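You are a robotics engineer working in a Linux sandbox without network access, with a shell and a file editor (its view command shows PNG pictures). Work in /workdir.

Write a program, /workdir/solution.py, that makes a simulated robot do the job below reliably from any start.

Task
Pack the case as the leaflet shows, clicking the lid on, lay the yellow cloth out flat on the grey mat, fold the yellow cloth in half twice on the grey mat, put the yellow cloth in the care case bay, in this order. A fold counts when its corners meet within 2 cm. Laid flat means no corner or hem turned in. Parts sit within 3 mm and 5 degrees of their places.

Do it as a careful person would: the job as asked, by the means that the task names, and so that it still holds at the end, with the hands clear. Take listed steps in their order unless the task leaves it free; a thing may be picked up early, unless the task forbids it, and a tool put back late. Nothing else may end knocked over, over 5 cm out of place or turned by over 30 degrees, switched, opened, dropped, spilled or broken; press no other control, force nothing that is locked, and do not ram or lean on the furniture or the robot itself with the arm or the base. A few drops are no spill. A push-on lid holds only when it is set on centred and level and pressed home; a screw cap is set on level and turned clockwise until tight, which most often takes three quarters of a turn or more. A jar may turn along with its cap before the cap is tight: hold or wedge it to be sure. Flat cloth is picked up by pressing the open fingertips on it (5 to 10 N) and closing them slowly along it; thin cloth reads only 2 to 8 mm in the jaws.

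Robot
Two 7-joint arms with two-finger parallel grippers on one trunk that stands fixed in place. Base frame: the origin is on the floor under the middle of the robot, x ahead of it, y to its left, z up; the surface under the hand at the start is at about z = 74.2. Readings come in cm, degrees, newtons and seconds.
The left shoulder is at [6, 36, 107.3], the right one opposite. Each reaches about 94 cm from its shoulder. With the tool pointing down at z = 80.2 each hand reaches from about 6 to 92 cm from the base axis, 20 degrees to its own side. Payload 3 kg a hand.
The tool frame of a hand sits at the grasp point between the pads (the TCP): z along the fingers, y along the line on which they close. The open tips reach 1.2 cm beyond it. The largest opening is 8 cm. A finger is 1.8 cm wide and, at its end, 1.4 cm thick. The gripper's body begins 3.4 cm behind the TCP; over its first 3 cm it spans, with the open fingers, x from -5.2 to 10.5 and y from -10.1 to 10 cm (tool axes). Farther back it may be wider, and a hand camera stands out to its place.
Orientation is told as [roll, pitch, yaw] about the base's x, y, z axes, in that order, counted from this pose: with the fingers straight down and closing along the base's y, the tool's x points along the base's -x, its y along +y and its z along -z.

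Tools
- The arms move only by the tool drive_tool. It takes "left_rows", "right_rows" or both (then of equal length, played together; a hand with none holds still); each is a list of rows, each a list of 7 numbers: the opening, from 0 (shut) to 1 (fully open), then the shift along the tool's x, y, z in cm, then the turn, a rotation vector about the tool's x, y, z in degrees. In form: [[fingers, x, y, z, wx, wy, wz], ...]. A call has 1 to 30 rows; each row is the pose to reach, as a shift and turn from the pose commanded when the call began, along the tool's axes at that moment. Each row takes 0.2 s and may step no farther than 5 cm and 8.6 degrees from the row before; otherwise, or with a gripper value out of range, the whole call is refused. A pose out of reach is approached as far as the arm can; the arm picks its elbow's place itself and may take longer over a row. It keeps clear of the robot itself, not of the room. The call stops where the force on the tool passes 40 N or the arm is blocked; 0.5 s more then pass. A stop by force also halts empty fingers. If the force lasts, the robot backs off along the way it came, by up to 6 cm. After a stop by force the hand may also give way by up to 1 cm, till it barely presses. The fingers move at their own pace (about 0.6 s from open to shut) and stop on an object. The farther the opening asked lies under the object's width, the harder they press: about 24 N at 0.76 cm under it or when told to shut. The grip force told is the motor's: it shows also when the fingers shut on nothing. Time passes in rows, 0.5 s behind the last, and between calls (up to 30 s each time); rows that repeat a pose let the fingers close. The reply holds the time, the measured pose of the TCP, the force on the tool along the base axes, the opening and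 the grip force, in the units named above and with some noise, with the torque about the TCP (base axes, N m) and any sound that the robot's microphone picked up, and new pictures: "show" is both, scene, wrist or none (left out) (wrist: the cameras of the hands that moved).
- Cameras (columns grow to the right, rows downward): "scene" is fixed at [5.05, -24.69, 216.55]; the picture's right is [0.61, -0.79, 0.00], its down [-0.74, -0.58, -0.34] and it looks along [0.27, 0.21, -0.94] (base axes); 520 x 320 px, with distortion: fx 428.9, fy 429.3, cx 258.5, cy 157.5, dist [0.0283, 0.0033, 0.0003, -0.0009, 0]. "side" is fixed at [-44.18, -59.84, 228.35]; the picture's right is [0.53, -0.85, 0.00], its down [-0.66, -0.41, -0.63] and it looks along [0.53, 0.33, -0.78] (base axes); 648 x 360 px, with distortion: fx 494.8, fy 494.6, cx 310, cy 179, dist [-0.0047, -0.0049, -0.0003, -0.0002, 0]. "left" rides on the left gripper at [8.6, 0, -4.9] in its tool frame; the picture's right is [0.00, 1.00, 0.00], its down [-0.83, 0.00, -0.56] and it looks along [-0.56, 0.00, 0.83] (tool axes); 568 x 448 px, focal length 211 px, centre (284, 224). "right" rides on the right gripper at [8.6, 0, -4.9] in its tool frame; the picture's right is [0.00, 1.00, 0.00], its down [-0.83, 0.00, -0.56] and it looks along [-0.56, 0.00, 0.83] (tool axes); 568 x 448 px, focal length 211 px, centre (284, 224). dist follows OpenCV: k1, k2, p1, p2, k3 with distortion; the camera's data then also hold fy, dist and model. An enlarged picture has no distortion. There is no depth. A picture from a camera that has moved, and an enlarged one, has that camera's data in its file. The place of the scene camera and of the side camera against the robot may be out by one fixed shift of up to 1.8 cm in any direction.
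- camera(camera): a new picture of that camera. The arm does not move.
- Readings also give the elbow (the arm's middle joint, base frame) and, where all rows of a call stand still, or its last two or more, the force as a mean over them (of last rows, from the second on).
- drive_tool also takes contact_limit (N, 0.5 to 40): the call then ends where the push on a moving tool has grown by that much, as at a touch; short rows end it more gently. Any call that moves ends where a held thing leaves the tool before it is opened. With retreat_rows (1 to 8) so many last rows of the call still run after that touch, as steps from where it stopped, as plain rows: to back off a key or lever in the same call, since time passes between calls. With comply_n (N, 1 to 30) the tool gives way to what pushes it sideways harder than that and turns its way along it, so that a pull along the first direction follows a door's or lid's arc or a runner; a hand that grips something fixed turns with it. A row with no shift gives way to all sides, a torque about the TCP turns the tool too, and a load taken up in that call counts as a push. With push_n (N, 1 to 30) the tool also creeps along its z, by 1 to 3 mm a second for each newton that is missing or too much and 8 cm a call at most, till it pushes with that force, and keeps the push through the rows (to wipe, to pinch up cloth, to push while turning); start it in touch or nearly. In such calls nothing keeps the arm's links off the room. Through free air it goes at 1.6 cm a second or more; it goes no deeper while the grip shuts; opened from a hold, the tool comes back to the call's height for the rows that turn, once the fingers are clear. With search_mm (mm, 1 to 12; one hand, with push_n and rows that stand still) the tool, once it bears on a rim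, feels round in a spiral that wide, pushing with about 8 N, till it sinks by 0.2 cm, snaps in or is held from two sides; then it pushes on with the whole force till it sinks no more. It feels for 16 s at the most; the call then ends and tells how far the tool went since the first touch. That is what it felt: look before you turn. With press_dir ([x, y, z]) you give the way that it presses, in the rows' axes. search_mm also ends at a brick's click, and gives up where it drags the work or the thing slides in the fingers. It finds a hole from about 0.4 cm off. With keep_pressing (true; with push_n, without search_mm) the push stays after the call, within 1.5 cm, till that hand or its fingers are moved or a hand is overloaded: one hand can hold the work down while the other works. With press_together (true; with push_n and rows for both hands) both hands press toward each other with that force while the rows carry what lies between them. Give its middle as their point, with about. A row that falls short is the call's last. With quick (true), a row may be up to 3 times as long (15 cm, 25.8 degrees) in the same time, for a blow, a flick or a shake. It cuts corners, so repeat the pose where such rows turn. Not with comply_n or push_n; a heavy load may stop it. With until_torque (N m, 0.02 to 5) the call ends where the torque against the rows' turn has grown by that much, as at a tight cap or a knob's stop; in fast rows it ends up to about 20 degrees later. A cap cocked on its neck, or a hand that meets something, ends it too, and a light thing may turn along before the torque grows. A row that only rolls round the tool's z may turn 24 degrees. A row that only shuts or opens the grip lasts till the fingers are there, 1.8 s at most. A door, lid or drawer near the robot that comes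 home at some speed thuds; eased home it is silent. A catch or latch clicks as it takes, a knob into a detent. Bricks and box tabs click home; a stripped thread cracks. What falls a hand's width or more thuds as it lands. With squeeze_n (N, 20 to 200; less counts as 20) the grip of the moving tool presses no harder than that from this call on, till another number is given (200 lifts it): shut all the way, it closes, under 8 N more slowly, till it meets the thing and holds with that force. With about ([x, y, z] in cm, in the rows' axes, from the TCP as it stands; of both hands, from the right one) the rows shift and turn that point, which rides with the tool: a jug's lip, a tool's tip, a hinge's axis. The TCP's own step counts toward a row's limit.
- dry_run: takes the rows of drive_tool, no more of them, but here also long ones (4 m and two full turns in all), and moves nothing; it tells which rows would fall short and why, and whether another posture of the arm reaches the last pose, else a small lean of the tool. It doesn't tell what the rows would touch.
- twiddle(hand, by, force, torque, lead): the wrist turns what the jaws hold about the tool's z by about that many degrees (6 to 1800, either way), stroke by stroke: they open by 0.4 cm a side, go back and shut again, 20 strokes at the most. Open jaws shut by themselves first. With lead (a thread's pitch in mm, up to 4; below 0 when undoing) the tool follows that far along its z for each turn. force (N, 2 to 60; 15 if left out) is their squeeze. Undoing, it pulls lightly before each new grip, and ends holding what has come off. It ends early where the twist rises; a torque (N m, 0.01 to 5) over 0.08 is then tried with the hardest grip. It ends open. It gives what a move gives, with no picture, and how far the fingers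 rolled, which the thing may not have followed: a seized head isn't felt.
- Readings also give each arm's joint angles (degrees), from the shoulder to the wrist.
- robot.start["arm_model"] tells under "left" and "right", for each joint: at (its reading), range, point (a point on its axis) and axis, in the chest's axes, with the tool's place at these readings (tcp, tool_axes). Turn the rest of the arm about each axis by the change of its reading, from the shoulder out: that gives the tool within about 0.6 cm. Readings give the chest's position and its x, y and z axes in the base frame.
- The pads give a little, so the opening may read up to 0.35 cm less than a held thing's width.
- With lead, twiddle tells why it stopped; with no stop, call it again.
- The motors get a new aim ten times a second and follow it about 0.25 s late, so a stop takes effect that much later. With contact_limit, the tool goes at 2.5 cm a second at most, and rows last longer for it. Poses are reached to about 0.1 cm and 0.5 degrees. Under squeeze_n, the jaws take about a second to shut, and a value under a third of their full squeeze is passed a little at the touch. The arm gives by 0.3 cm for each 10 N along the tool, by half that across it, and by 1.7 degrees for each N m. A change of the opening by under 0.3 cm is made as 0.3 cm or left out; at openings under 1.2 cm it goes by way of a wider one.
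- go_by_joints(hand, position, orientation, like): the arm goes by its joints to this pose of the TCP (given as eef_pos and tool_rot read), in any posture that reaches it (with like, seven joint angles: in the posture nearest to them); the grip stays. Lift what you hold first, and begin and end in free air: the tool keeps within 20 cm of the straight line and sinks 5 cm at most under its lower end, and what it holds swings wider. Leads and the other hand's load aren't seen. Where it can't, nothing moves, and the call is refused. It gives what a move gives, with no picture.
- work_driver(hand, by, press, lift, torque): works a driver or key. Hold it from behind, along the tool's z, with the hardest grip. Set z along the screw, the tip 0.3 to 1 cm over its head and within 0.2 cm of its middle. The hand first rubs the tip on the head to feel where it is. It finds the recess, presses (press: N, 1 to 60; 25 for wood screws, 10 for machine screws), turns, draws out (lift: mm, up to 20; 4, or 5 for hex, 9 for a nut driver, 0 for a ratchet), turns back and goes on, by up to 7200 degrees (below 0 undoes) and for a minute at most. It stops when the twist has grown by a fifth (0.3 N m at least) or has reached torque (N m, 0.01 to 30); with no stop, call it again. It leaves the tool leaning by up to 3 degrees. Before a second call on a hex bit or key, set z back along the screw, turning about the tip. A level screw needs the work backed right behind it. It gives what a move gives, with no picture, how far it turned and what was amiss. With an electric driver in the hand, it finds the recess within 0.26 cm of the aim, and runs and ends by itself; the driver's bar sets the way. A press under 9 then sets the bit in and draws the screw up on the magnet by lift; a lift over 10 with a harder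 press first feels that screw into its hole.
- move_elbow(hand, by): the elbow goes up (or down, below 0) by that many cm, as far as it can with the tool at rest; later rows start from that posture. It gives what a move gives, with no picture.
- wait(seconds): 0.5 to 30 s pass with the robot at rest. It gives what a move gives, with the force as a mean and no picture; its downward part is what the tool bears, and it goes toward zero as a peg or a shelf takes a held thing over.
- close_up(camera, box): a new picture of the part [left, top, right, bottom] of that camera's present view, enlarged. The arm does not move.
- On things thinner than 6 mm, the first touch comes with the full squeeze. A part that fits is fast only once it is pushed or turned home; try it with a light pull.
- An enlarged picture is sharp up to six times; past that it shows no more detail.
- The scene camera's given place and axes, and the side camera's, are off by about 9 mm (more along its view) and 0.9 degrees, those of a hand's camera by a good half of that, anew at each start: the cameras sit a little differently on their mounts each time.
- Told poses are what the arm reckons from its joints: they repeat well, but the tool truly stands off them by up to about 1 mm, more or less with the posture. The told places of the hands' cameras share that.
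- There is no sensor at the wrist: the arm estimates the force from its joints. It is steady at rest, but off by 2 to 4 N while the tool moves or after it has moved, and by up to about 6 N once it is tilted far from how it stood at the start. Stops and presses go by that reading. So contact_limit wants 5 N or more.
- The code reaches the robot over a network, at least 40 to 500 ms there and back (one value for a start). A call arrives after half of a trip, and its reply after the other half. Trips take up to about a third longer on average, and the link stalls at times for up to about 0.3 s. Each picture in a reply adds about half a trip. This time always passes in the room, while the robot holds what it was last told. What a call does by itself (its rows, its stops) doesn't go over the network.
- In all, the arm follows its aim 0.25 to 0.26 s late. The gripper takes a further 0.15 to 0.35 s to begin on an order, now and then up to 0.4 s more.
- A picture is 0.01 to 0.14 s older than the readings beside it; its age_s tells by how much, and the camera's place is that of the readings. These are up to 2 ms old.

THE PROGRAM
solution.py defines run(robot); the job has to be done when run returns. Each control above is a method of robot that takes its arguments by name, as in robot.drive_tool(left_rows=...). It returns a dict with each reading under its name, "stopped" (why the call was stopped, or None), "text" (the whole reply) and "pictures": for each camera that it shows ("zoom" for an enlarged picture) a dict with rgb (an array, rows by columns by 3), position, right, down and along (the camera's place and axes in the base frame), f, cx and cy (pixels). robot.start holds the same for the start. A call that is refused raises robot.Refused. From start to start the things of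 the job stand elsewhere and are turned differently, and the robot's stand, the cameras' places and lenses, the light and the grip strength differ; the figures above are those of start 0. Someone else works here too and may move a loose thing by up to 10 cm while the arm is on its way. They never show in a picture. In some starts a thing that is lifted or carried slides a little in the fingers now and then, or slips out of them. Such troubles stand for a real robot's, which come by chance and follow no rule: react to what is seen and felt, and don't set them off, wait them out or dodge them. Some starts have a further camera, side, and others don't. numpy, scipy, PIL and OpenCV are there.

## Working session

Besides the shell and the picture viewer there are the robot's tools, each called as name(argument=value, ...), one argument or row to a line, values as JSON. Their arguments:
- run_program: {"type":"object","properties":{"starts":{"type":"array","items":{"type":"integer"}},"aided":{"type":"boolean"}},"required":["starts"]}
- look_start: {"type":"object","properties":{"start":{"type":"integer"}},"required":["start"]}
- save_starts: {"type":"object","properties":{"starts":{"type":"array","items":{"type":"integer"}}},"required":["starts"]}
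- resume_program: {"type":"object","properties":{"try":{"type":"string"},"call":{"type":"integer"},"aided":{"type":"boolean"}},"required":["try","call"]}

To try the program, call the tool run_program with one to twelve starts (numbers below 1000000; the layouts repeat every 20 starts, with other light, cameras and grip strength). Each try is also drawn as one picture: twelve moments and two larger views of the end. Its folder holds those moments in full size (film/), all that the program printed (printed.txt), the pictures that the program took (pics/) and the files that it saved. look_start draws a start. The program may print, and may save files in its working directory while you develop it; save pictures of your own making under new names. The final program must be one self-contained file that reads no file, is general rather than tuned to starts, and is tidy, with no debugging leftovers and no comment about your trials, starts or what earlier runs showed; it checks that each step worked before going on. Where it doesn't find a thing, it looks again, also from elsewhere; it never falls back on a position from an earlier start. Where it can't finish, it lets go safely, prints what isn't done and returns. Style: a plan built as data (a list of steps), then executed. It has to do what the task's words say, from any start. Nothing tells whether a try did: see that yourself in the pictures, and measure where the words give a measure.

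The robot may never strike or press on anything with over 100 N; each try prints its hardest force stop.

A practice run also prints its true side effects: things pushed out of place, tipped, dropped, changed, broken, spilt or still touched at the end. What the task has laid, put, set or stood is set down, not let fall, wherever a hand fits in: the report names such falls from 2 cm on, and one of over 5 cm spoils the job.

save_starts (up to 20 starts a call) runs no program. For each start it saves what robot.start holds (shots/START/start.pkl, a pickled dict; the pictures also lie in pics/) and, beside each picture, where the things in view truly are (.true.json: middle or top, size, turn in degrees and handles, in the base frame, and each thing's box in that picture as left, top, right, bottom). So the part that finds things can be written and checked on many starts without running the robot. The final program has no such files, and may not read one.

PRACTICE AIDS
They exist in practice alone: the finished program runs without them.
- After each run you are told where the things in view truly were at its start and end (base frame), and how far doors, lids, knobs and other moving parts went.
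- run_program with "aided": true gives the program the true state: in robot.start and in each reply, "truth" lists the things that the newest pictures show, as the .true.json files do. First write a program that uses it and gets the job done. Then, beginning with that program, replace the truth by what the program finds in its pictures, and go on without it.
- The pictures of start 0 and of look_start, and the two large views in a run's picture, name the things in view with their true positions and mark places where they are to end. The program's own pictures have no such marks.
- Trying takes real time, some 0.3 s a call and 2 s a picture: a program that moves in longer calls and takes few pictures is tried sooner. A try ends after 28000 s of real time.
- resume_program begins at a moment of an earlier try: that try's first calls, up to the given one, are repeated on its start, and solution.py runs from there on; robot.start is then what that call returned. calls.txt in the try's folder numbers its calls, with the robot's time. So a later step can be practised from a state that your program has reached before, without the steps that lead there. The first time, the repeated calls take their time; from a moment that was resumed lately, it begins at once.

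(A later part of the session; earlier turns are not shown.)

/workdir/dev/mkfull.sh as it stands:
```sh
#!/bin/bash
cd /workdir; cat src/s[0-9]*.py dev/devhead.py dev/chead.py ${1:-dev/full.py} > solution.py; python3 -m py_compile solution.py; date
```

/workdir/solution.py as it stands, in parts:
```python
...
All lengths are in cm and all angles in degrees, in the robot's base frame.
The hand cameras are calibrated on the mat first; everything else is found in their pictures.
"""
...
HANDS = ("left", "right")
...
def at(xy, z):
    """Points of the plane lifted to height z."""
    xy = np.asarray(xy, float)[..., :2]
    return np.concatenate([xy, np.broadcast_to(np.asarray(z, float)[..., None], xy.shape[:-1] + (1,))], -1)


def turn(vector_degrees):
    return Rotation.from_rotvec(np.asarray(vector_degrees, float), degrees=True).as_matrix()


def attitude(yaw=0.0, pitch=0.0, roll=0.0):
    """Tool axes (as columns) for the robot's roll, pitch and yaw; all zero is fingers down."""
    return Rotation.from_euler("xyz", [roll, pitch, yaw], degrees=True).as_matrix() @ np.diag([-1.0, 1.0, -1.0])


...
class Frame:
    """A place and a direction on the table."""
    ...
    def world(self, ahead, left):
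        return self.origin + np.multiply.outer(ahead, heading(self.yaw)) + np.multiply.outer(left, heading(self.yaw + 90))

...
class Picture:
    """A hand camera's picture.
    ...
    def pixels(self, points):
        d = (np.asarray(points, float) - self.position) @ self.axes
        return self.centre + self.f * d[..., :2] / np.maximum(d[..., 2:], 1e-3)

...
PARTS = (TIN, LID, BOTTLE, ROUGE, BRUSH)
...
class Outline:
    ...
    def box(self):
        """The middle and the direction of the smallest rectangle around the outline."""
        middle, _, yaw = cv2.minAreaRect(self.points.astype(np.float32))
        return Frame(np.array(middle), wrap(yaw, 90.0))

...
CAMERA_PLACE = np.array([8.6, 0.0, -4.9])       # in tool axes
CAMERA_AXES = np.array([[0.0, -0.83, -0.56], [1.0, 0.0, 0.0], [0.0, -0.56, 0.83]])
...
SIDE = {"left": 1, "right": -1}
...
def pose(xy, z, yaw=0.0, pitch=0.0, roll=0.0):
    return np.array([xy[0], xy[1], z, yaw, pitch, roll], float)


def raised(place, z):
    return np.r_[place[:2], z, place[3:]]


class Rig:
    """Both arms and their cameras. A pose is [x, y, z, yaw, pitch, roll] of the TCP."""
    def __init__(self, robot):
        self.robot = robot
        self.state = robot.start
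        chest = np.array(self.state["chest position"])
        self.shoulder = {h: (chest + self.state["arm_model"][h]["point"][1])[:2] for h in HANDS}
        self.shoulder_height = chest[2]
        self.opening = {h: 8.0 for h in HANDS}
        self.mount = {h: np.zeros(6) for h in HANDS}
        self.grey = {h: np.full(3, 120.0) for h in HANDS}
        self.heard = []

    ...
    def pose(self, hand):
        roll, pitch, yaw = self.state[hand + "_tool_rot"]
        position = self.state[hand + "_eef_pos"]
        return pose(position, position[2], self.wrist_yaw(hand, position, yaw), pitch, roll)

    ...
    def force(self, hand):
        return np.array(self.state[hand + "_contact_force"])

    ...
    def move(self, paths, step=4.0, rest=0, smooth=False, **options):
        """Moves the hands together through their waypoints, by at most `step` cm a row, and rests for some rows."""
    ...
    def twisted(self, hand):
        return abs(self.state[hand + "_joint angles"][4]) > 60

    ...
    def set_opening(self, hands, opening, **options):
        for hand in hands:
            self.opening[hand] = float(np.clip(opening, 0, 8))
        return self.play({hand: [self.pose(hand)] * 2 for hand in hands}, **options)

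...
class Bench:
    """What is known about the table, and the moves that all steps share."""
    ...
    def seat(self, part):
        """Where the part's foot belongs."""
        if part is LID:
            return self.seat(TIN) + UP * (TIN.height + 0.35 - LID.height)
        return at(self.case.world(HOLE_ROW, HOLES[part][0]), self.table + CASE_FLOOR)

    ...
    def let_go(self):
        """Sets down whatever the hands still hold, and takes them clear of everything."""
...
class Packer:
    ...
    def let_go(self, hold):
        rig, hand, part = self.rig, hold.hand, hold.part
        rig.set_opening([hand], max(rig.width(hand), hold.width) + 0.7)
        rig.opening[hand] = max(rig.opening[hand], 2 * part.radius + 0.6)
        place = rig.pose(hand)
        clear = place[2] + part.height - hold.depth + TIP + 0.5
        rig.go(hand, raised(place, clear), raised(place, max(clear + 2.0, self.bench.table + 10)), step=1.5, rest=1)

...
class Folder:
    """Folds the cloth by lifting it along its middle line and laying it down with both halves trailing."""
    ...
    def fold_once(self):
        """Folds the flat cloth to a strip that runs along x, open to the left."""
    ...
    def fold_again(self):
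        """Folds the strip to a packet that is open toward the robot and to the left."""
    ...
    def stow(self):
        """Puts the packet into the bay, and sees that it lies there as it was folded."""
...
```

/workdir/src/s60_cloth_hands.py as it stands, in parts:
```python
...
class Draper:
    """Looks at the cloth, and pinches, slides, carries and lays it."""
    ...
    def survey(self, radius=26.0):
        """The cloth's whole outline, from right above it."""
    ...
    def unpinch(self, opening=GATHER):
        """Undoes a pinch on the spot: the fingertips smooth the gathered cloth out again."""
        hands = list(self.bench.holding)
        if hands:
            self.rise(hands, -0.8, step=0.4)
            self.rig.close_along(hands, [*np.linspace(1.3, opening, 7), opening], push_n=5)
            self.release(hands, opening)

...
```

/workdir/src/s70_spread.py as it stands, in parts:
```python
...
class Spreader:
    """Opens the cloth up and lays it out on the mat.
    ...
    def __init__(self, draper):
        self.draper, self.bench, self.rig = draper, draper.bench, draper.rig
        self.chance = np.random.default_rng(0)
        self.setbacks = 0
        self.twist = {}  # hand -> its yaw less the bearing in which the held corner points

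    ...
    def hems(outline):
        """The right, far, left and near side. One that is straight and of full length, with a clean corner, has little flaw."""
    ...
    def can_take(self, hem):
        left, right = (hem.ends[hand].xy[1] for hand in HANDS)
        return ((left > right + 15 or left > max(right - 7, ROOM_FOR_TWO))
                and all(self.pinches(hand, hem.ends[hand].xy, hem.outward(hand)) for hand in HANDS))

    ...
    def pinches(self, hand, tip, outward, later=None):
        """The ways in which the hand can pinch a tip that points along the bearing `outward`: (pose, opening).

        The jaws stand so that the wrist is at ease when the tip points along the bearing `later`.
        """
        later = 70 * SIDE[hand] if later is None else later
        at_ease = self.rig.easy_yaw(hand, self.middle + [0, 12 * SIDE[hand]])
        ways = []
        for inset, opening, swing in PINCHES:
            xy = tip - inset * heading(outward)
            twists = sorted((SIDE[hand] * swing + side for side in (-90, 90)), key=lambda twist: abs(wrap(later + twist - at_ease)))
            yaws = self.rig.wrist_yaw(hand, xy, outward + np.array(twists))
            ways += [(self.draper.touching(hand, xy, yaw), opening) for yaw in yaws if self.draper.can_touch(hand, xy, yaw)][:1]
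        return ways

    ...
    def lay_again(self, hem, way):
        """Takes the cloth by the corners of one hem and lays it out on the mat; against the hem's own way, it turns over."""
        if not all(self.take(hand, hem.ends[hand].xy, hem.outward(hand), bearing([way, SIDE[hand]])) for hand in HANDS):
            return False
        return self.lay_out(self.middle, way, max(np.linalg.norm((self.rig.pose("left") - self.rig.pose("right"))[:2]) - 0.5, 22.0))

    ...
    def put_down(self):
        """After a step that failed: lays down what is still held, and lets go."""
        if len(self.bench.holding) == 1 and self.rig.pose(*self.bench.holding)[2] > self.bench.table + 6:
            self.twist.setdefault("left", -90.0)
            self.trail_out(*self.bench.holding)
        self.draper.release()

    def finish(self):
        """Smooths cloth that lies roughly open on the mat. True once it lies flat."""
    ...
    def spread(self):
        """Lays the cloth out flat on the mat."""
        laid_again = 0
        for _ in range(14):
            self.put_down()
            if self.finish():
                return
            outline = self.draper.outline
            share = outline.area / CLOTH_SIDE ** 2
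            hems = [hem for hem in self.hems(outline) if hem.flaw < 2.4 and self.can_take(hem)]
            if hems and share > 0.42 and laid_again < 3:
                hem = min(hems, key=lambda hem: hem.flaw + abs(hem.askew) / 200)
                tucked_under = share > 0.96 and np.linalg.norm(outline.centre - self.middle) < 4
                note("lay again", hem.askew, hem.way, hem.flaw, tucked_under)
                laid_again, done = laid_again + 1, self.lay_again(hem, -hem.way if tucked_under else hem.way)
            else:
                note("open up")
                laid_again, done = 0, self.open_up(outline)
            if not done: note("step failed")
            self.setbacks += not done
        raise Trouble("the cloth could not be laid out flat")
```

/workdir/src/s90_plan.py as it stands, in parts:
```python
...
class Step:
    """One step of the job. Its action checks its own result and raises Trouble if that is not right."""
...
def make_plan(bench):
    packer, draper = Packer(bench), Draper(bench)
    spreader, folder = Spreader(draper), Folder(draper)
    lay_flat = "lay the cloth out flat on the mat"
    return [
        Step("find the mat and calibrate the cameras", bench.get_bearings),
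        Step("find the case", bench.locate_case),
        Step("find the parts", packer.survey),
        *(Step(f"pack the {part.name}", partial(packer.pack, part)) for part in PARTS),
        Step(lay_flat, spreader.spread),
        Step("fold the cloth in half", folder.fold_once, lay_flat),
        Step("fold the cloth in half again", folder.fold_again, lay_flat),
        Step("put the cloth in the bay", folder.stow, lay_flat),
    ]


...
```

```bash
cd /workdir; python3 - <<'E'
def sub(f,a,b):
    s=open(f).read(); assert s.count(a)==1,(f,a,s.count(a)); open(f,'w').write(s.replace(a,b))
f='src/s70_spread.py'
sub(f,'''        self.twist = {}  # hand -> its yaw''','''        self.twist = {"left": -90.0, "right": 90.0}  # each hand's yaw''')
sub(f,'''            self.twist.setdefault("left", -90.0)\n''','')
sub(f,'for _ in range(14):','for _ in range(7):')
sub('src/s90_plan.py','Step(lay_flat, spreader.spread)','Step(lay_flat, spreader.spread, lay_flat)')
sub('src/s60_cloth_hands.py','''        if hands:
            self.rig.set_opening(hands, opening)
''','''        high = {hand: [raised(self.rig.pose(hand), self.bench.table + 4)] for hand in hands
                if self.rig.pose(hand)[2] > self.bench.table + 5}
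        if high:
            self.rig.move(high, step=2.5, rest=1)
        if hands:
            self.rig.set_opening(hands, opening)
''')
E
cat > dev/mock.py <<'E'
import os,sys,glob; os.makedirs('/tmp/mock',exist_ok=True); os.chdir('/tmp/mock')
exec(open('/workdir/solution.py').read())
Rig.look=_look
class R:
    class Refused(Exception): pass
    def __init__(s,M):
        s.M=np.array(M,float); s.P={h:(np.array([40,56*SIDE[h],106.]),attitude()) for h in HANDS}; s.w=dict.fromkeys(HANDS,8.); s.t=0; s.poly=None; s.trace=[]
        s.start=s.st(); s.start['chest position']=[0,0,107.3]
    def st(s):
        d={'stopped':None,'text':'','clock':s.t,'truth':[]}
        for h,(p,a) in s.P.items():
            d[h+'_eef_pos']=p.tolist(); d[h+'_tool_rot']=Rotation.from_matrix(a@attitude()).as_euler('xyz',degrees=True).tolist()
            d[h+'_width']=max(s.w[h],.2); d[h+'_contact_force']=[0,0,5]; d[h+'_joint angles']=[0]*7
        return d
    def drive_tool(s,**k):
        for h in HANDS:
            if h+'_rows' in k:
                p,a=s.P[h]; last=np.zeros(7); assert 0<len(k[h+'_rows'])<=30
                for r in map(np.array,k[h+'_rows']):
                    assert 0<=r[0]<=1 and np.linalg.norm(r[1:4]-last[1:4])<=5 and (Rotation.from_rotvec(r[4:],degrees=True)*Rotation.from_rotvec(last[4:],degrees=True).inv()).magnitude()<np.radians(8.6),(r,last); last=r
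                s.P[h]=(p+a@r[1:4],a@turn(r[4:])); s.w[h]=r[0]*8; n=len(k[h+'_rows'])
        s.t+=.2*n+.7; s.trace.append(s.st())
        if V: print('%.0f'%s.t,*[(h[0],_RIG[0].pose.__func__(type('o',(),{'state':s.st(),'wrist_yaw':_RIG[0].wrist_yaw})(),h).round(0).tolist(),round(float(s.w[h]),1)) for h in HANDS if h+'_rows' in k])
        return s.st()
    def pic(s,h,box):
        p,a=s.P[h]; z=568/(box[2]-box[0]); A=a@CAMERA_AXES
        d=dict(f=211*z,cx=(284-box[0])*z,cy=(224-box[1])*z,position=p+a@CAMERA_PLACE,right=A[:,0],down=A[:,1],along=A[:,2],rgb=np.full((448,568,3),120,np.uint8))
        uv=Picture(d).pixels(at(s.poly,74.35)); cv2.fillPoly(d['rgb'],[(uv*16).astype(np.int32)],(200,165,50),cv2.LINE_AA,4); return d
    def camera(s,camera): return {'pictures':{camera:s.pic(camera,[0,0,568,448])}}
    def close_up(s,camera,box): return {'pictures':{'zoom':s.pic(camera,box)}}
def rect(c,a,b): return c+np.array([[-a,-b],[a,-b],[a,b],[-a,b]])/2
V=0
for M in eval(sys.argv[1]):
    r=R(M); b=Bench(r); b.table=74.; b.mat=Frame(r.M,0.); b.case=Frame(r.M+[-3,-32.5],0.); b.packed=list(PARTS); b.feet={p:b.seat(p) for p in PARTS}
    for h in HANDS: b.rig.mount[h]=np.full(6,1e-6)
    dr=Draper(b); sp=Spreader(dr); f=Folder(dr); dr.last_seen=r.M
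    c=np.maximum(sp.middle,[0,-7.5]); r.poly=c+np.array([[-14,-13],[14,-13],[14,13],[10,12],[-14,3]])
    print(M,sp.finish(),[(round(h.flaw,1),h.way,round(h.askew),sp.can_take(h)) for h in sp.hems(dr.outline)])
    V='l' in sys.argv[2]; h=sp.hems(dr.outline)[0]; print(sp.lay_again(h,h.way)); sp.put_down(); V=0
    r.poly=rect(sp.middle,29.4,29.4); print(sp.finish())
    r.poly=np.r_[r.poly[:3],[r.poly[3]+[2.5,0],r.poly[3]-[0,2.5]]]; print(sp.finish()); h=sp.hems(dr.outline)[1]; V='f' in sys.argv[2]; print(sp.lay_again(h,-h.way)); V=0; sp.put_down()
    r.poly=rect(sp.middle,29.4,29.4); dr.survey(); r.poly=rect(r.M+[0,4],29.8,15); f.fold_once()
    _t=f.topple
    def top(way,*a):
        _t(way,*a); r.poly=rect(np.array([np.clip(M[0]+4,53,63)-4.5,M[1]+5]) if way[0]>.9 else b.case.world(-3.9,0.),15.2,15.1)
    f.topple=top; V='2' in sys.argv[2]; f.fold_again(); V='s' in sys.argv[2]; f.stow(); V=0; b.let_go(); print('ok',r.t)
E
dev/mkfull.sh; python3 dev/mock.py '[(56,-8.5)]' ls 2>&1 | cut -c1-150 | tail -70; python3 dev/mock.py '[(46,-18.5),(66,1.5),(66,-18.5),(46,1.5)]' x; grep curl /tmp/mock/log.txt | head -30
```

```text
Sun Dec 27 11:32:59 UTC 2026
(56, -8.5) False [(np.float64(0.3), -1, 90, True), (np.float64(0.8), 1, 0, True), (np.float64(1.7), 1, 109, np.False_), (np.float64(2.6), -1, 0, True)
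7 ('r', [40.0, -56.0, 106.0, -0.0, -0.0, 0.0], 8.0)
12 ('l', [44.0, -19.0, 86.0, -45.0, 0.0, 0.0], 5.0)
14 ('l', [44.0, -19.0, 77.0, -45.0, 0.0, 0.0], 5.0)
16 ('l', [44.0, -19.0, 76.0, -45.0, 0.0, 0.0], 5.0)
17 ('l', [44.0, -19.0, 76.0, -45.0, 0.0, 0.0], 5.0)
20 ('l', [44.0, -19.0, 76.0, -45.0, 0.0, 0.0], 1.3)
22 ('l', [44.0, -19.0, 76.0, -45.0, 0.0, 0.0], 0.0)
23 ('l', [44.0, -19.0, 77.0, -45.0, 0.0, 0.0], 0.0)
24 ('l', [44.0, -19.0, 77.0, -45.0, 0.0, 0.0], 0.0)
28 ('r', [68.0, -19.0, 86.0, 45.0, 0.0, 0.0], 5.0)
29 ('r', [68.0, -19.0, 77.0, 45.0, 0.0, 0.0], 5.0)
31 ('r', [68.0, -19.0, 76.0, 45.0, 0.0, 0.0], 5.0)
33 ('r', [68.0, -19.0, 76.0, 45.0, 0.0, 0.0], 5.0)
35 ('r', [68.0, -19.0, 76.0, 45.0, 0.0, 0.0], 1.3)
37 ('r', [68.0, -19.0, 76.0, 45.0, 0.0, 0.0], 0.0)
38 ('r', [68.0, -19.0, 77.0, 45.0, 0.0, 0.0], 0.0)
39 ('r', [68.0, -19.0, 77.0, 45.0, 0.0, 0.0], 0.0)
42 ('l', [44.0, -19.0, 92.0, -45.0, -5.0, -5.0], 0.0) ('r', [68.0, -19.0, 92.0, 45.0, -5.0, 5.0], 0.0)
44 ('l', [49.0, -11.0, 99.0, -67.0, -6.0, -3.0], 0.0) ('r', [71.0, -20.0, 99.0, 22.0, -3.0, 6.0], 0.0)
46 ('l', [56.0, -5.0, 101.0, -90.0, -7.0, -0.0], 0.0) ('r', [72.0, -21.0, 101.0, 0.0, -0.0, 7.0], 0.0)
49 ('l', [64.0, 1.0, 103.0, -113.0, -6.0, 3.0], 0.0) ('r', [73.0, -21.0, 103.0, -22.0, 3.0, 6.0], 0.0)
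51 ('l', [72.0, 5.0, 105.0, -135.0, -5.0, 5.0], 0.0) ('r', [72.0, -19.0, 105.0, -45.0, 5.0, 5.0], 0.0)
52 ('l', [72.0, 5.0, 105.0, -135.0, -5.0, 5.0], 0.0) ('r', [72.0, -19.0, 105.0, -45.0, 5.0, 5.0], 0.0)
54 ('l', [70.0, 5.0, 102.0, -135.0, -5.0, 5.0], 0.0) ('r', [70.0, -19.0, 102.0, -45.0, 5.0, 5.0], 0.0)
58 ('l', [46.0, 5.0, 79.0, -135.0, -5.0, 5.0], 0.0) ('r', [46.0, -19.0, 79.0, -45.0, 5.0, 5.0], 0.0)
60 ('l', [42.0, 5.0, 76.0, -135.0, -0.0, 0.0], 0.0) ('r', [42.0, -19.0, 76.0, -45.0, 0.0, 0.0], 0.0)
True
62 ('l', [42.0, 5.0, 76.0, -135.0, -0.0, 0.0], 4.0) ('r', [42.0, -19.0, 76.0, -45.0, 0.0, 0.0], 4.0)
63 ('l', [42.0, 5.0, 84.0, -135.0, -0.0, 0.0], 4.0) ('r', [42.0, -19.0, 84.0, -45.0, 0.0, 0.0], 4.0)
True
False
True
569 ('r', [60.0, -41.0, 110.0, 0.0, 18.0, -0.0], 4.0)
572 ('r', [62.0, -3.0, 110.0, 0.0, 18.0, 0.0], 4.0)
575 ('r', [62.0, -4.0, 86.0, 90.0, 0.0, 3.0], 3.5)
577 ('r', [62.0, -4.0, 77.0, 90.0, 0.0, 3.0], 3.5)
579 ('r', [62.0, -4.0, 76.0, 90.0, 0.0, 3.0], 3.5)
580 ('r', [62.0, -4.0, 76.0, 90.0, 0.0, 3.0], 3.5)
583 ('r', [61.0, -4.0, 76.0, 90.0, 0.0, 3.0], 1.3)
585 ('r', [60.0, -4.0, 76.0, 90.0, 0.0, 3.0], 0.0)
586 ('r', [60.0, -4.0, 77.0, 90.0, 0.0, 3.0], 0.0)
587 ('r', [60.0, -4.0, 77.0, 90.0, 0.0, 3.0], 0.0)
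592 ('r', [64.0, -9.0, 77.0, -29.0, 0.0, 0.0], 0.0)
594 ('r', [62.0, -11.0, 77.0, -60.0, 0.0, 0.0], 0.0)
599 ('r', [49.0, -22.0, 77.0, -0.0, 0.0, -0.0], 0.0)
604 ('r', [49.0, -45.0, 77.0, -0.0, 0.0, -0.0], 0.0)
605 ('r', [49.0, -45.0, 77.0, -0.0, 0.0, -0.0], 0.9)
608 ('r', [49.0, -47.0, 77.0, -0.0, 0.0, -0.0], 0.9)
609 ('r', [49.0, -47.0, 77.0, -0.0, 0.0, -0.0], 2.0)
610 ('r', [49.0, -47.0, 85.0, -0.0, 0.0, -0.0], 2.0)
613 ('r', [56.0, -40.0, 110.0, 0.0, 18.0, -0.0], 2.0)
ok 614.6999999999998
(46, -18.5) False [(np.float64(0.3), -1, 90, True), (np.float64(1.0), 1, 0, True), (np.float64(1.7), 1, 109, np.False_), (np.float64(2.5), -1, 0, True)]
True
True
False
True
ok 621.1999999999999
(66, 1.5) False [(np.float64(0.3), -1, 90, True), (np.float64(0.7), 1, 0, True), (np.float64(1.7), 1, 110, np.False_), (np.float64(2.6), -1, 0, True)]
True
True
False
True
ok 614.6000000000001
(66, -18.5) False [(np.float64(0.3), -1, 90, True), (np.float64(1.0), 1, 0, True), (np.float64(1.7), 1, 109, np.False_), (np.float64(2.5), -1, 0, True)]
True
True
False
True
ok 628.7999999999998
(46, 1.5) False [(np.float64(0.3), -1, 90, True), (np.float64(0.8), 1, 0, True), (np.float64(1.7), 1, 109, np.False_), (np.float64(2.6), -1, 0, True)]
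True
True
False
True
ok 612.5
 119.2    2 curl [ 31.35 -32.05] [-0.05  0.05] 0.21 
 121.3    2 curl [ 60.75 -32.05] [-0.05  0.05] 0.18 
 128.7    2 curl [60.75 -2.55] [-0.05 -0.05] 0.18 
 131.2    3 curl [31.35 -2.59] [-0.05 -0.05] 0.17 
 186.1    4 curl [ 31.35 -32.05] [-0.05  0.05] 0.21 
 188.2    4 curl [ 60.75 -32.05] [-0.05  0.05] 0.18 
 195.6    4 curl [60.75 -2.52] [-0.05 -0.05] 0.18 
 198.1    5 curl [31.35 -2.6 ] [-0.05 -0.05] 1.99 
 223.9    5 curl [ 31.35 -32.01] [-0.05  0.05] 0.21 
 226.0    6 curl [ 60.75 -32.03] [-0.05  0.05] 0.18 
 233.4    6 curl [60.75 -2.57] [-0.05 -0.05] 0.2 
 235.9    6 curl [31.35 -2.6 ] [-0.05 -0.05] 2.07 
 283.8    7 curl [ 31.35 -32.05] [-0.05  0.05] 0.21 
 285.9    7 curl [ 60.75 -32.05] [-0.05  0.05] 0.18 
 293.3    8 curl [60.75 -2.52] [-0.05 -0.05] 0.18 
 295.8    8 curl [31.35 -2.6 ] [-0.05 -0.05] 1.99 
 343.7    9 curl [ 31.35 -32.05] [-0.05  0.05] 0.21 
 345.8   10 curl [ 60.75 -32.05] [-0.05  0.05] 0.18 
 353.2   10 curl [60.75 -2.52] [-0.05 -0.05] 0.18 
 355.7   10 curl [31.35 -2.6 ] [-0.05 -0.05] 1.99 
 116.9   17 curl [ 51.35 -12.05] [-0.05  0.05] 0.21 
 119.2   17 curl [ 80.75 -12.05] [-0.05  0.05] 0.18 
 126.8   18 curl [80.75 17.42] [-0.05 -0.05] 0.17 
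 129.1   18 curl [51.35 17.38] [-0.05  0.05] 0.21 
 182.2   19 curl [ 51.35 -12.05] [-0.05  0.05] 0.21 
 184.5   20 curl [ 80.75 -12.05] [-0.05  0.05] 0.18 
 192.1   20 curl [80.75 17.42] [-0.05 -0.05] 0.17 
 194.4   20 curl [51.35 17.38] [-0.05  0.05] 2.02 
 221.2   21 curl [ 51.25 -12.02] [0.05 0.05] 0.21 
 223.5   21 curl [ 80.65 -12.02] [0.05 0.05] 0.2 
```

run_program(
  starts=[21,22,23,24,45,28,30,31,37,58,34,26],
  aided=true,
)

```text
start 21: the program ran to its end; ended at 1276 s after 566 calls; force stops 0; side effects: none; picture: runs/083_start21/film.png
truly, at the start (base frame, cm): polish bottle middle [37.3, 26.9, 78.4], turned 141.0 degrees; wax tin middle [50.1, 24.1, 75.8], turned -174.0 degrees; rouge stick middle [46.9, 15.7, 77.0], turned 0.0 degrees; wax brush middle [57.0, 41.8, 77.8], turned -5.0 degrees; red lid middle [40.0, 19.2, 74.6], turned 136.0 degrees; yellow cloth middle [67.3, 26.6, 75.8], its own corners [[66.8, 38.0, 74.1], [64.7, 29.4, 74.6], [75.9, 17.9, 74.1], [64.3, 23.5, 74.1]], 26% lying open; grey mat top [56.0, -8.5, 74.2], turned -90.0 degrees; care case bay top [49.1, -41.0, 74.6], turned -90.0 degrees; leaflet middle [84.8, -26.7, 87.3], turned -101.0 degrees; pine care case middle [53.0, -41.0, 75.7], turned -90.0 degrees
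truly, at the end (base frame, cm): polish bottle middle [63.0, -32.4, 78.9], turned 142.0 degrees; wax tin middle [63.1, -39.0, 76.4], turned 56.0 degrees; rouge stick middle [63.0, -45.1, 77.6], turned 1.0 degrees; wax brush middle [63.0, -50.0, 78.4], turned -6.0 degrees; red lid middle [63.1, -39.0, 77.9], turned 156.0 degrees; yellow cloth middle [51.5, -12.4, 74.9], its own corners [[35.7, -12.6, 75.9], [43.5, -1.8, 74.3], [69.7, -8.8, 74.3], [58.5, -18.4, 75.2]], 54% lying open; grey mat top [56.0, -8.5, 74.2], turned -90.0 degrees; care case bay top [49.1, -41.0, 74.6], turned -90.0 degrees; pine care case middle [53.0, -41.0, 75.7], turned -90.0 degrees
Could not lay the cloth out flat on the mat: time cap.
Could not lay the cloth out flat on the mat: time cap.
Could not lay the cloth out flat on the mat: time cap.
Could not lay the cloth out flat on the mat: time cap.
Could not lay the cloth out flat on the mat: time cap.
Could not lay the cloth out flat on the mat: time cap.
Could not lay the cloth out flat on the mat: time cap.
Not done: lay the cloth out flat on the mat; fold the cloth in half; fold the cloth in half again; put the cloth in the bay.

start 22: the program ran to its end; ended at 1004 s after 460 calls; force stops 0; side effects: none; picture: runs/083_start22/film.png
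truly, at the start (base frame, cm): polish bottle middle [33.0, 26.7, 78.4], turned -7.0 degrees; wax tin middle [34.6, 38.3, 75.8], turned -123.0 degrees; rouge stick middle [49.3, 21.5, 77.0], turned -122.0 degrees; wax brush middle [46.2, 16.4, 77.8], turned -159.0 degrees; red lid middle [36.5, 18.2, 74.6], turned -36.0 degrees; yellow cloth middle [63.2, 24.0, 75.8], its own corners [[60.5, 36.4, 74.1], [61.2, 26.9, 74.1], [71.1, 18.2, 74.1], [72.2, 18.9, 74.1]], 23% lying open; grey mat top [51.0, -8.5, 74.2], turned -90.0 degrees; care case bay top [44.1, -41.0, 74.6], turned -90.0 degrees; pine care case middle [48.0, -41.0, 75.7], turned -90.0 degrees; leaflet middle [83.3, -40.1, 87.3], turned -98.0 degrees
truly, at the end (base frame, cm): polish bottle middle [58.1, -32.4, 78.9], turned -7.0 degrees; wax tin middle [58.0, -39.0, 76.4], turned 16.0 degrees; rouge stick middle [58.0, -45.0, 77.6], turned -123.0 degrees; wax brush middle [58.0, -49.9, 78.4], turned 172.0 degrees; red lid middle [58.0, -39.0, 77.9], turned -136.0 degrees; yellow cloth middle [53.8, -8.0, 74.5], its own corners [[38.9, 6.1, 74.3], [41.5, -22.9, 75.1], [66.2, -21.5, 74.3], [67.2, 4.9, 74.3]], 91% lying open; grey mat top [51.0, -8.5, 74.2], turned -90.0 degrees; care case bay top [44.1, -41.0, 74.6], turned -90.0 degrees; pine care case middle [48.0, -41.0, 75.7], turned -90.0 degrees
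Could not put the cloth in the bay: the corners of the cloth do not meet.
Could not lay the cloth out flat on the mat: time cap.
Could not lay the cloth out flat on the mat: time cap.
Could not lay the cloth out flat on the mat: time cap.
Could not lay the cloth out flat on the mat: time cap.
Could not lay the cloth out flat on the mat: time cap.
Could not lay the cloth out flat on the mat: time cap.
Not done: lay the cloth out flat on the mat; fold the cloth in half; fold the cloth in half again; put the cloth in the bay.

start 23: the program ran to its end; ended at 1153 s after 537 calls; force stops 0; side effects: none; picture: runs/083_start23/film.png
truly, at the start (base frame, cm): polish bottle middle [63.3, 25.2, 78.4], turned -7.0 degrees; wax tin middle [40.9, 22.5, 75.8], turned 0.0 degrees; rouge stick middle [45.1, 37.7, 77.0], turned 1.0 degrees; wax brush middle [51.7, 29.7, 77.8], turned -151.0 degrees; red lid middle [43.5, 30.4, 74.6], turned 31.0 degrees; yellow cloth middle [73.1, 35.9, 75.9], its own corners [[72.0, 48.5, 74.5], [69.4, 39.0, 75.8], [81.6, 27.6, 74.1], [68.7, 32.2, 74.1]], 22% lying open; grey mat top [61.0, 1.5, 74.2], turned -90.0 degrees; care case bay top [54.1, -31.0, 74.6], turned -90.0 degrees; leaflet middle [90.8, -20.4, 87.3], turned -90.0 degrees; pine care case middle [58.0, -31.0, 75.7], turned -90.0 degrees
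truly, at the end (base frame, cm): polish bottle middle [67.9, -22.6, 78.9], turned -6.0 degrees; wax tin middle [68.0, -29.2, 76.4], turned 1.0 degrees; rouge stick middle [67.9, -35.2, 77.6], turned 2.0 degrees; wax brush middle [67.9, -40.2, 78.4], turned -145.0 degrees; red lid middle [68.0, -29.2, 77.9], turned 33.0 degrees; yellow cloth middle [48.8, 21.7, 75.1], its own corners [[49.9, 35.7, 74.1], [51.4, 12.0, 74.3], [48.3, 15.7, 75.0], [49.6, 35.2, 74.2]], 35% lying open; grey mat top [61.0, 1.5, 74.2], turned -90.0 degrees; care case bay top [54.0, -31.1, 74.6], turned -90.0 degrees; pine care case middle [57.9, -31.1, 75.7], turned -90.0 degrees
Could not fold the cloth in half again: the cloth slipped out of the fingers.
Could not lay the cloth out flat on the mat: time cap.
Could not lay the cloth out flat on the mat: time cap.
Could not lay the cloth out flat on the mat: time cap.
Could not lay the cloth out flat on the mat: time cap.
Could not lay the cloth out flat on the mat: time cap.
Could not lay the cloth out flat on the mat: time cap.
Not done: lay the cloth out flat on the mat; fold the cloth in half; fold the cloth in half again; put the cloth in the bay.

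start 24: the program ran to its end; ended at 905 s after 426 calls; force stops 0; side effects: none; picture: runs/083_start24/film.png
truly, at the start (base frame, cm): polish bottle middle [34.4, 31.3, 78.4], turned 97.0 degrees; wax tin middle [31.8, 9.9, 75.8], turned 87.0 degrees; rouge stick middle [53.9, 8.3, 77.0], turned 69.0 degrees; wax brush middle [47.4, 15.8, 77.8], turned -155.0 degrees; red lid middle [39.7, 13.4, 74.6], turned 93.0 degrees; yellow cloth middle [60.4, 19.4, 76.1], its own corners [[56.4, 30.2, 74.1], [56.2, 20.6, 74.6], [70.2, 15.6, 74.1], [53.8, 10.5, 74.1]], 25% lying open; grey mat top [51.0, -13.5, 74.2], turned -90.0 degrees; care case bay top [44.1, -46.0, 74.6], turned -90.0 degrees; pine care case middle [48.0, -46.0, 75.7], turned -90.0 degrees
truly, at the end (base frame, cm): polish bottle middle [58.0, -37.4, 78.9], turned 97.0 degrees; wax tin middle [58.1, -43.9, 76.4], turned 86.0 degrees; rouge stick middle [58.0, -50.0, 77.6], turned 34.0 degrees; wax brush middle [58.0, -54.9, 78.4], turned -155.0 degrees; red lid middle [58.1, -43.9, 77.9], turned 73.0 degrees; yellow cloth middle [45.0, -44.6, 75.0], its own corners [[52.3, -38.2, 74.7], [52.0, -38.1, 74.7], [52.1, -37.9, 74.8], [51.1, -38.1, 75.5]], 25% lying open; grey mat top [51.0, -13.5, 74.2], turned -90.0 degrees; care case bay top [44.1, -46.0, 74.6], turned -90.0 degrees; pine care case middle [48.0, -46.0, 75.7], turned -90.0 degrees
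The job is done.

start 45: the program ran to its end; ended at 1442 s after 606 calls; force stops 0; side effects: none; picture: runs/083_start45/film.png
truly, at the start (base frame, cm): polish bottle middle [57.5, 39.1, 78.4], turned 156.0 degrees; wax tin middle [51.6, 24.8, 75.8], turned -152.0 degrees; rouge stick middle [54.3, 34.0, 77.0], turned 98.0 degrees; wax brush middle [60.4, 20.5, 77.8], turned -131.0 degrees; red lid middle [42.4, 21.0, 74.6], turned -146.0 degrees; yellow cloth middle [67.4, 28.1, 75.9], its own corners [[64.9, 39.4, 74.1], [64.1, 29.2, 74.1], [77.6, 22.0, 74.1], [59.1, 21.8, 74.8]], 28% lying open; grey mat top [61.0, -3.5, 74.2], turned -90.0 degrees; care case bay top [54.1, -36.0, 74.6], turned -90.0 degrees; leaflet middle [93.5, -22.9, 87.3], turned -91.0 degrees; pine care case middle [58.0, -36.0, 75.7], turned -90.0 degrees
truly, at the end (base frame, cm): polish bottle middle [68.1, -27.5, 78.9], turned 136.0 degrees; wax tin middle [68.1, -34.1, 76.4], turned -152.0 degrees; rouge stick middle [68.0, -40.1, 77.6], turned 98.0 degrees; wax brush middle [68.0, -45.1, 78.4], turned -151.0 degrees; red lid middle [68.1, -34.1, 77.9], turned -145.0 degrees; yellow cloth middle [56.6, -32.5, 75.3], its own corners [[65.6, -27.6, 77.6], [60.5, -27.4, 74.7], [61.9, -25.3, 74.7], [63.5, -25.2, 77.7]], 28% lying open; grey mat top [61.0, -3.5, 74.2], turned -90.0 degrees; care case bay top [54.1, -36.0, 74.6], turned -90.0 degrees; pine care case middle [58.0, -36.0, 75.7], turned -90.0 degrees
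Could not fold the cloth in half: the cloth could not be pinched.
Could not fold the cloth in half: the cloth could not be pinched.
Could not put the cloth in the bay: the corners of the cloth do not meet.
Could not lay the cloth out flat on the mat: time cap.
Could not lay the cloth out flat on the mat: time cap.
Could not lay the cloth out flat on the mat: time cap.
Could not lay the cloth out flat on the mat: time cap.
Not done: lay the cloth out flat on the mat; fold the cloth in half; fold the cloth in half again; put the cloth in the bay.

start 28: the program ran to its end; ended at 1063 s after 501 calls; force stops 3, the hardest at 40 N; side effects: none; picture: runs/083_start28/film.png
truly, at the start (base frame, cm): polish bottle middle [39.2, 32.9, 78.4], turned -4.0 degrees; wax tin middle [33.6, 7.4, 75.8], turned 56.0 degrees; rouge stick middle [29.1, 17.1, 77.0], turned -134.0 degrees; wax brush middle [47.7, 32.6, 77.8], turned -133.0 degrees; red lid middle [42.6, 18.6, 74.6], turned -93.0 degrees; yellow cloth middle [57.7, 19.0, 76.3], its own corners [[51.4, 28.2, 74.1], [56.8, 20.8, 74.3], [68.1, 16.8, 74.1], [57.9, 16.8, 81.8]], 21% lying open; grey mat top [46.0, -13.5, 74.2], turned -90.0 degrees; care case bay top [39.1, -46.0, 74.6], turned -90.0 degrees; leaflet middle [77.4, -39.4, 87.3], turned -101.0 degrees; pine care case middle [43.0, -46.0, 75.7], turned -90.0 degrees
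truly, at the end (base frame, cm): polish bottle middle [53.0, -37.4, 78.9], turned -4.0 degrees; wax tin middle [53.1, -44.0, 76.4], turned 55.0 degrees; rouge stick middle [53.0, -50.0, 77.6], turned -134.0 degrees; wax brush middle [53.0, -55.0, 78.4], turned -133.0 degrees; red lid middle [53.1, -44.0, 77.9], turned -94.0 degrees; yellow cloth middle [47.3, -7.6, 74.4], its own corners [[62.3, -21.5, 74.3], [60.5, 5.7, 75.0], [32.6, 6.5, 74.8], [34.3, -21.2, 76.1]], 95% lying open; grey mat top [46.0, -13.5, 74.2], turned -90.0 degrees; care case bay top [39.1, -46.0, 74.6], turned -90.0 degrees; pine care case middle [43.0, -46.0, 75.7], turned -90.0 degrees
Could not lay the cloth out flat on the mat: time cap.
Could not lay the cloth out flat on the mat: time cap.
Could not lay the cloth out flat on the mat: time cap.
Could not lay the cloth out flat on the mat: time cap.
Could not lay the cloth out flat on the mat: time cap.
Could not lay the cloth out flat on the mat: time cap.
Could not lay the cloth out flat on the mat: time cap.
Not done: lay the cloth out flat on the mat; fold the cloth in half; fold the cloth in half again; put the cloth in the bay.

start 30: the program ran to its end; ended at 1135 s after 502 calls; force stops 2, the hardest at 40 N; side effects: none; picture: runs/083_start30/film.png
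truly, at the start (base frame, cm): polish bottle middle [42.9, 28.6, 78.4], turned -11.0 degrees; wax tin middle [41.8, 43.4, 75.8], turned 168.0 degrees; rouge stick middle [54.2, 26.8, 77.0], turned -6.0 degrees; wax brush middle [48.2, 45.7, 77.8], turned -148.0 degrees; red lid middle [52.9, 37.9, 74.6], turned 151.0 degrees; yellow cloth middle [62.8, 39.5, 76.1], its own corners [[58.3, 49.4, 74.1], [58.8, 41.6, 74.7], [74.4, 35.2, 74.1], [56.8, 31.4, 74.1]], 26% lying open; grey mat top [56.0, 1.5, 74.2], turned -90.0 degrees; care case bay top [49.1, -31.0, 74.6], turned -90.0 degrees; pine care case middle [53.0, -31.0, 75.7], turned -90.0 degrees
truly, at the end (base frame, cm): polish bottle middle [63.8, -24.2, 78.9], turned -6.0 degrees; wax tin middle [64.3, -30.8, 76.4], turned 171.0 degrees; rouge stick middle [64.7, -36.9, 77.6], turned -2.0 degrees; wax brush middle [65.0, -41.7, 78.4], turned -125.0 degrees; red lid middle [64.3, -30.8, 77.9], turned -155.0 degrees; yellow cloth middle [58.5, 2.5, 74.4], its own corners [[72.3, -11.3, 74.3], [45.4, -11.6, 74.6], [42.8, 15.6, 74.3], [69.8, 15.0, 74.3]], 93% lying open; grey mat top [56.0, 1.5, 74.2], turned -90.0 degrees; care case bay top [50.5, -33.7, 74.6], turned -86.0 degrees; pine care case middle [54.5, -33.5, 75.7], turned -86.0 degrees
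Could not put the cloth in the bay: the corners of the cloth do not meet.
Could not lay the cloth out flat on the mat: time cap.
Could not lay the cloth out flat on the mat: time cap.
Could not lay the cloth out flat on the mat: time cap.
Could not lay the cloth out flat on the mat: time cap.
Could not lay the cloth out flat on the mat: time cap.
Could not lay the cloth out flat on the mat: time cap.
Not done: lay the cloth out flat on the mat; fold the cloth in half; fold the cloth in half again; put the cloth in the bay.

start 31: the program ran to its end; ended at 1352 s after 611 calls; force stops 1, the hardest at 40 N; side effects: none; picture: runs/083_start31/film.png
truly, at the start (base frame, cm): polish bottle middle [40.5, 31.8, 78.4], turned -170.0 degrees; wax tin middle [42.5, 18.3, 75.8], turned 30.0 degrees; rouge stick middle [33.3, 2.8, 77.0], turned -67.0 degrees; wax brush middle [33.2, 15.2, 77.8], turned 154.0 degrees; red lid middle [31.4, 9.0, 74.6], turned -81.0 degrees; yellow cloth middle [51.9, 19.4, 76.1], its own corners [[48.3, 30.5, 74.1], [48.0, 20.5, 75.5], [61.7, 16.5, 74.1], [43.1, 12.5, 74.1]], 27% lying open; grey mat top [46.0, -18.5, 74.2], turned -90.0 degrees; care case bay top [39.1, -51.0, 74.6], turned -90.0 degrees; leaflet middle [80.3, -42.3, 87.3], turned -94.0 degrees; pine care case middle [43.0, -51.0, 75.7], turned -90.0 degrees
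truly, at the end (base frame, cm): polish bottle middle [53.4, -42.5, 78.9], turned -169.0 degrees; wax tin middle [53.4, -49.1, 76.4], turned -141.0 degrees; rouge stick middle [53.2, -55.2, 77.6], turned -55.0 degrees; wax brush middle [53.1, -60.0, 78.4], turned 146.0 degrees; red lid middle [53.4, -49.1, 77.9], turned -80.0 degrees; yellow cloth middle [51.2, 9.3, 74.5], its own corners [[58.4, -5.8, 75.0], [45.7, 16.6, 74.1], [52.2, 25.7, 75.4], [57.2, -1.9, 74.4]], 43% lying open; grey mat top [46.0, -18.5, 74.2], turned -90.0 degrees; care case bay top [39.3, -50.8, 74.6], turned -91.0 degrees; pine care case middle [43.3, -50.9, 75.7], turned -91.0 degrees
Could not fold the cloth in half again: the strip could not be pinched.
Could not lay the cloth out flat on the mat: time cap.
Could not lay the cloth out flat on the mat: time cap.
Could not lay the cloth out flat on the mat: time cap.
Could not lay the cloth out flat on the mat: time cap.
Could not lay the cloth out flat on the mat: time cap.
Could not lay the cloth out flat on the mat: time cap.
Not done: lay the cloth out flat on the mat; fold the cloth in half; fold the cloth in half again; put the cloth in the bay.

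start 37: the program ran to its end; ended at 1112 s after 536 calls; force stops 1, the hardest at 40 N; side effects: none; picture: runs/083_start37/film.png
truly, at the start (base frame, cm): polish bottle middle [51.5, 10.8, 78.4], turned -168.0 degrees; wax tin middle [41.4, 16.5, 75.8], turned 177.0 degrees; rouge stick middle [42.0, 5.9, 77.0], turned -105.0 degrees; wax brush middle [46.0, 28.5, 77.8], turned 4.0 degrees; red lid middle [51.6, 1.7, 74.8], turned 53.0 degrees; yellow cloth middle [67.3, 19.4, 75.7], its own corners [[66.4, 30.3, 74.1], [64.6, 21.2, 74.1], [78.0, 12.3, 74.1], [56.1, 14.7, 74.1]], 33% lying open; grey mat top [61.0, -18.5, 74.2], turned -90.0 degrees; care case bay top [54.1, -51.0, 74.6], turned -90.0 degrees; pine care case middle [58.0, -51.0, 75.7], turned -90.0 degrees; leaflet middle [90.6, -32.6, 87.3], turned -92.0 degrees
truly, at the end (base frame, cm): polish bottle middle [68.0, -42.4, 78.9], turned -169.0 degrees; wax tin middle [68.0, -49.1, 76.4], turned -170.0 degrees; rouge stick middle [67.9, -55.1, 77.6], turned 27.0 degrees; wax brush middle [67.8, -60.0, 78.4], turned 14.0 degrees; red lid middle [68.0, -49.1, 77.9], turned -59.0 degrees; yellow cloth middle [57.2, -16.1, 74.7], its own corners [[49.5, -3.4, 76.5], [72.2, -3.3, 74.5], [60.4, -24.6, 74.3], [51.5, -29.9, 75.2]], 69% lying open; grey mat top [61.0, -18.5, 74.2], turned -90.0 degrees; care case bay top [54.0, -50.9, 74.6], turned -90.0 degrees; pine care case middle [58.0, -50.9, 75.7], turned -90.0 degrees
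Could not lay the cloth out flat on the mat: time cap.
Could not lay the cloth out flat on the mat: time cap.
Could not lay the cloth out flat on the mat: time cap.
Could not lay the cloth out flat on the mat: time cap.
Could not lay the cloth out flat on the mat: time cap.
Could not lay the cloth out flat on the mat: time cap.
Could not lay the cloth out flat on the mat: time cap.
Not done: lay the cloth out flat on the mat; fold the cloth in half; fold the cloth in half again; put the cloth in the bay.

start 58: the program ran to its end; ended at 1364 s after 592 calls; force stops 0; side effects: none; picture: runs/083_start58/film.png
truly, at the start (base frame, cm): polish bottle middle [55.7, 20.2, 78.4], turned 29.0 degrees; wax tin middle [51.8, 30.8, 75.8], turned 109.0 degrees; rouge stick middle [69.6, 19.0, 77.0], turned 81.0 degrees; wax brush middle [61.9, 39.5, 77.8], turned -44.0 degrees; red lid middle [47.8, 21.3, 74.6], turned -117.0 degrees; yellow cloth middle [72.7, 28.9, 76.0], its own corners [[70.0, 39.6, 74.1], [68.3, 30.0, 74.1], [84.3, 23.8, 74.1], [66.4, 21.3, 74.1]], 28% lying open; grey mat top [66.0, -3.5, 74.2], turned -90.0 degrees; care case bay top [59.1, -36.0, 74.6], turned -90.0 degrees; pine care case middle [63.0, -36.0, 75.7], turned -90.0 degrees; leaflet middle [100.5, -25.2, 87.3], turned -91.0 degrees
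truly, at the end (base frame, cm): polish bottle middle [73.0, -27.4, 78.9], turned 29.0 degrees; wax tin middle [73.1, -34.0, 76.4], turned 159.0 degrees; rouge stick middle [73.0, -40.1, 77.6], turned 31.0 degrees; wax brush middle [73.0, -45.0, 78.4], turned -45.0 degrees; red lid middle [73.1, -34.0, 77.9], turned -117.0 degrees; yellow cloth middle [66.3, -2.1, 74.3], its own corners [[51.2, -16.9, 74.3], [51.9, 11.9, 74.7], [80.7, 12.2, 74.3], [80.7, -17.1, 74.7]], 100% lying open; grey mat top [66.0, -3.5, 74.2], turned -90.0 degrees; care case bay top [59.1, -36.0, 74.6], turned -90.0 degrees; pine care case middle [63.0, -36.0, 75.7], turned -90.0 degrees
Could not fold the cloth in half: the cloth could not be pinched.
Could not fold the cloth in half: the cloth could not be pinched.
Could not fold the cloth in half: the cloth could not be pinched.
Could not fold the cloth in half: the cloth could not be pinched.
Could not fold the cloth in half: the cloth could not be pinched.
Could not fold the cloth in half: the cloth could not be pinched.
Could not fold the cloth in half: the cloth could not be pinched.
Not done: fold the cloth in half; fold the cloth in half again; put the cloth in the bay.

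start 34: the program ran to its end; ended at 1007 s after 441 calls; force stops 0; side effects: none; picture: runs/083_start34/film.png
truly, at the start (base frame, cm): polish bottle middle [61.5, 19.0, 78.4], turned -78.0 degrees; wax tin middle [58.3, 42.4, 75.8], turned 151.0 degrees; rouge stick middle [41.6, 20.0, 77.0], turned 90.0 degrees; wax brush middle [42.4, 35.5, 77.8], turned -171.0 degrees; red lid middle [53.9, 25.3, 74.6], turned 148.0 degrees; yellow cloth middle [72.9, 28.4, 76.0], its own corners [[71.7, 40.2, 74.3], [69.9, 31.3, 74.7], [82.1, 23.0, 74.1], [63.7, 22.4, 74.1]], 28% lying open; grey mat top [61.0, -3.5, 74.2], turned -90.0 degrees; care case bay top [54.1, -36.0, 74.6], turned -90.0 degrees; pine care case middle [58.0, -36.0, 75.7], turned -90.0 degrees; leaflet middle [94.7, -34.0, 87.3], turned -93.0 degrees
truly, at the end (base frame, cm): polish bottle middle [68.1, -27.4, 78.9], turned -87.0 degrees; wax tin middle [68.1, -34.0, 76.4], turned 150.0 degrees; rouge stick middle [68.0, -40.1, 77.6], turned 90.0 degrees; wax brush middle [68.0, -45.0, 78.4], turned -169.0 degrees; red lid middle [68.1, -34.0, 77.9], turned -153.0 degrees; yellow cloth middle [55.5, -35.4, 74.9], its own corners [[62.6, -28.4, 74.8], [62.5, -28.8, 74.7], [61.7, -29.0, 74.8], [62.3, -28.6, 74.7]], 25% lying open; grey mat top [61.0, -3.5, 74.2], turned -90.0 degrees; care case bay top [54.1, -36.0, 74.6], turned -90.0 degrees; pine care case middle [58.0, -36.0, 75.7], turned -90.0 degrees
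The job is done.

start 26: the program ran to its end; ended at 1178 s after 503 calls; force stops 2, the hardest at 40 N; side effects: none; picture: runs/083_start26/film.png
truly, at the start (base frame, cm): polish bottle middle [42.7, 40.0, 78.4], turned 128.0 degrees; wax tin middle [53.2, 22.8, 75.8], turned -165.0 degrees; rouge stick middle [52.3, 30.7, 77.0], turned 33.0 degrees; wax brush middle [45.3, 49.5, 77.8], turned 98.0 degrees; red lid middle [44.8, 32.0, 74.6], turned 33.0 degrees; yellow cloth middle [62.5, 35.7, 76.0], its own corners [[59.2, 47.8, 74.4], [59.8, 36.8, 74.3], [73.1, 30.6, 74.1], [53.3, 32.4, 74.1]], 29% lying open; grey mat top [56.0, 1.5, 74.2], turned -90.0 degrees; care case bay top [49.1, -31.0, 74.6], turned -90.0 degrees; leaflet middle [84.6, -25.9, 87.3], turned -97.0 degrees; pine care case middle [53.0, -31.0, 75.7], turned -90.0 degrees
truly, at the end (base frame, cm): polish bottle middle [63.0, -22.4, 78.9], turned 128.0 degrees; wax tin middle [63.1, -29.0, 76.4], turned 145.0 degrees; rouge stick middle [63.0, -35.1, 77.6], turned 34.0 degrees; wax brush middle [62.9, -40.0, 78.4], turned 99.0 degrees; red lid middle [63.1, -29.0, 77.9], turned 42.0 degrees; yellow cloth middle [50.5, -29.7, 74.9], its own corners [[56.9, -22.1, 75.0], [56.7, -22.4, 74.7], [56.9, -22.8, 74.7], [56.0, -22.5, 75.1]], 26% lying open; grey mat top [56.0, 1.5, 74.2], turned -90.0 degrees; care case bay top [49.1, -31.0, 74.6], turned -90.0 degrees; pine care case middle [53.0, -31.0, 75.7], turned -90.0 degrees
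The job is done.
```

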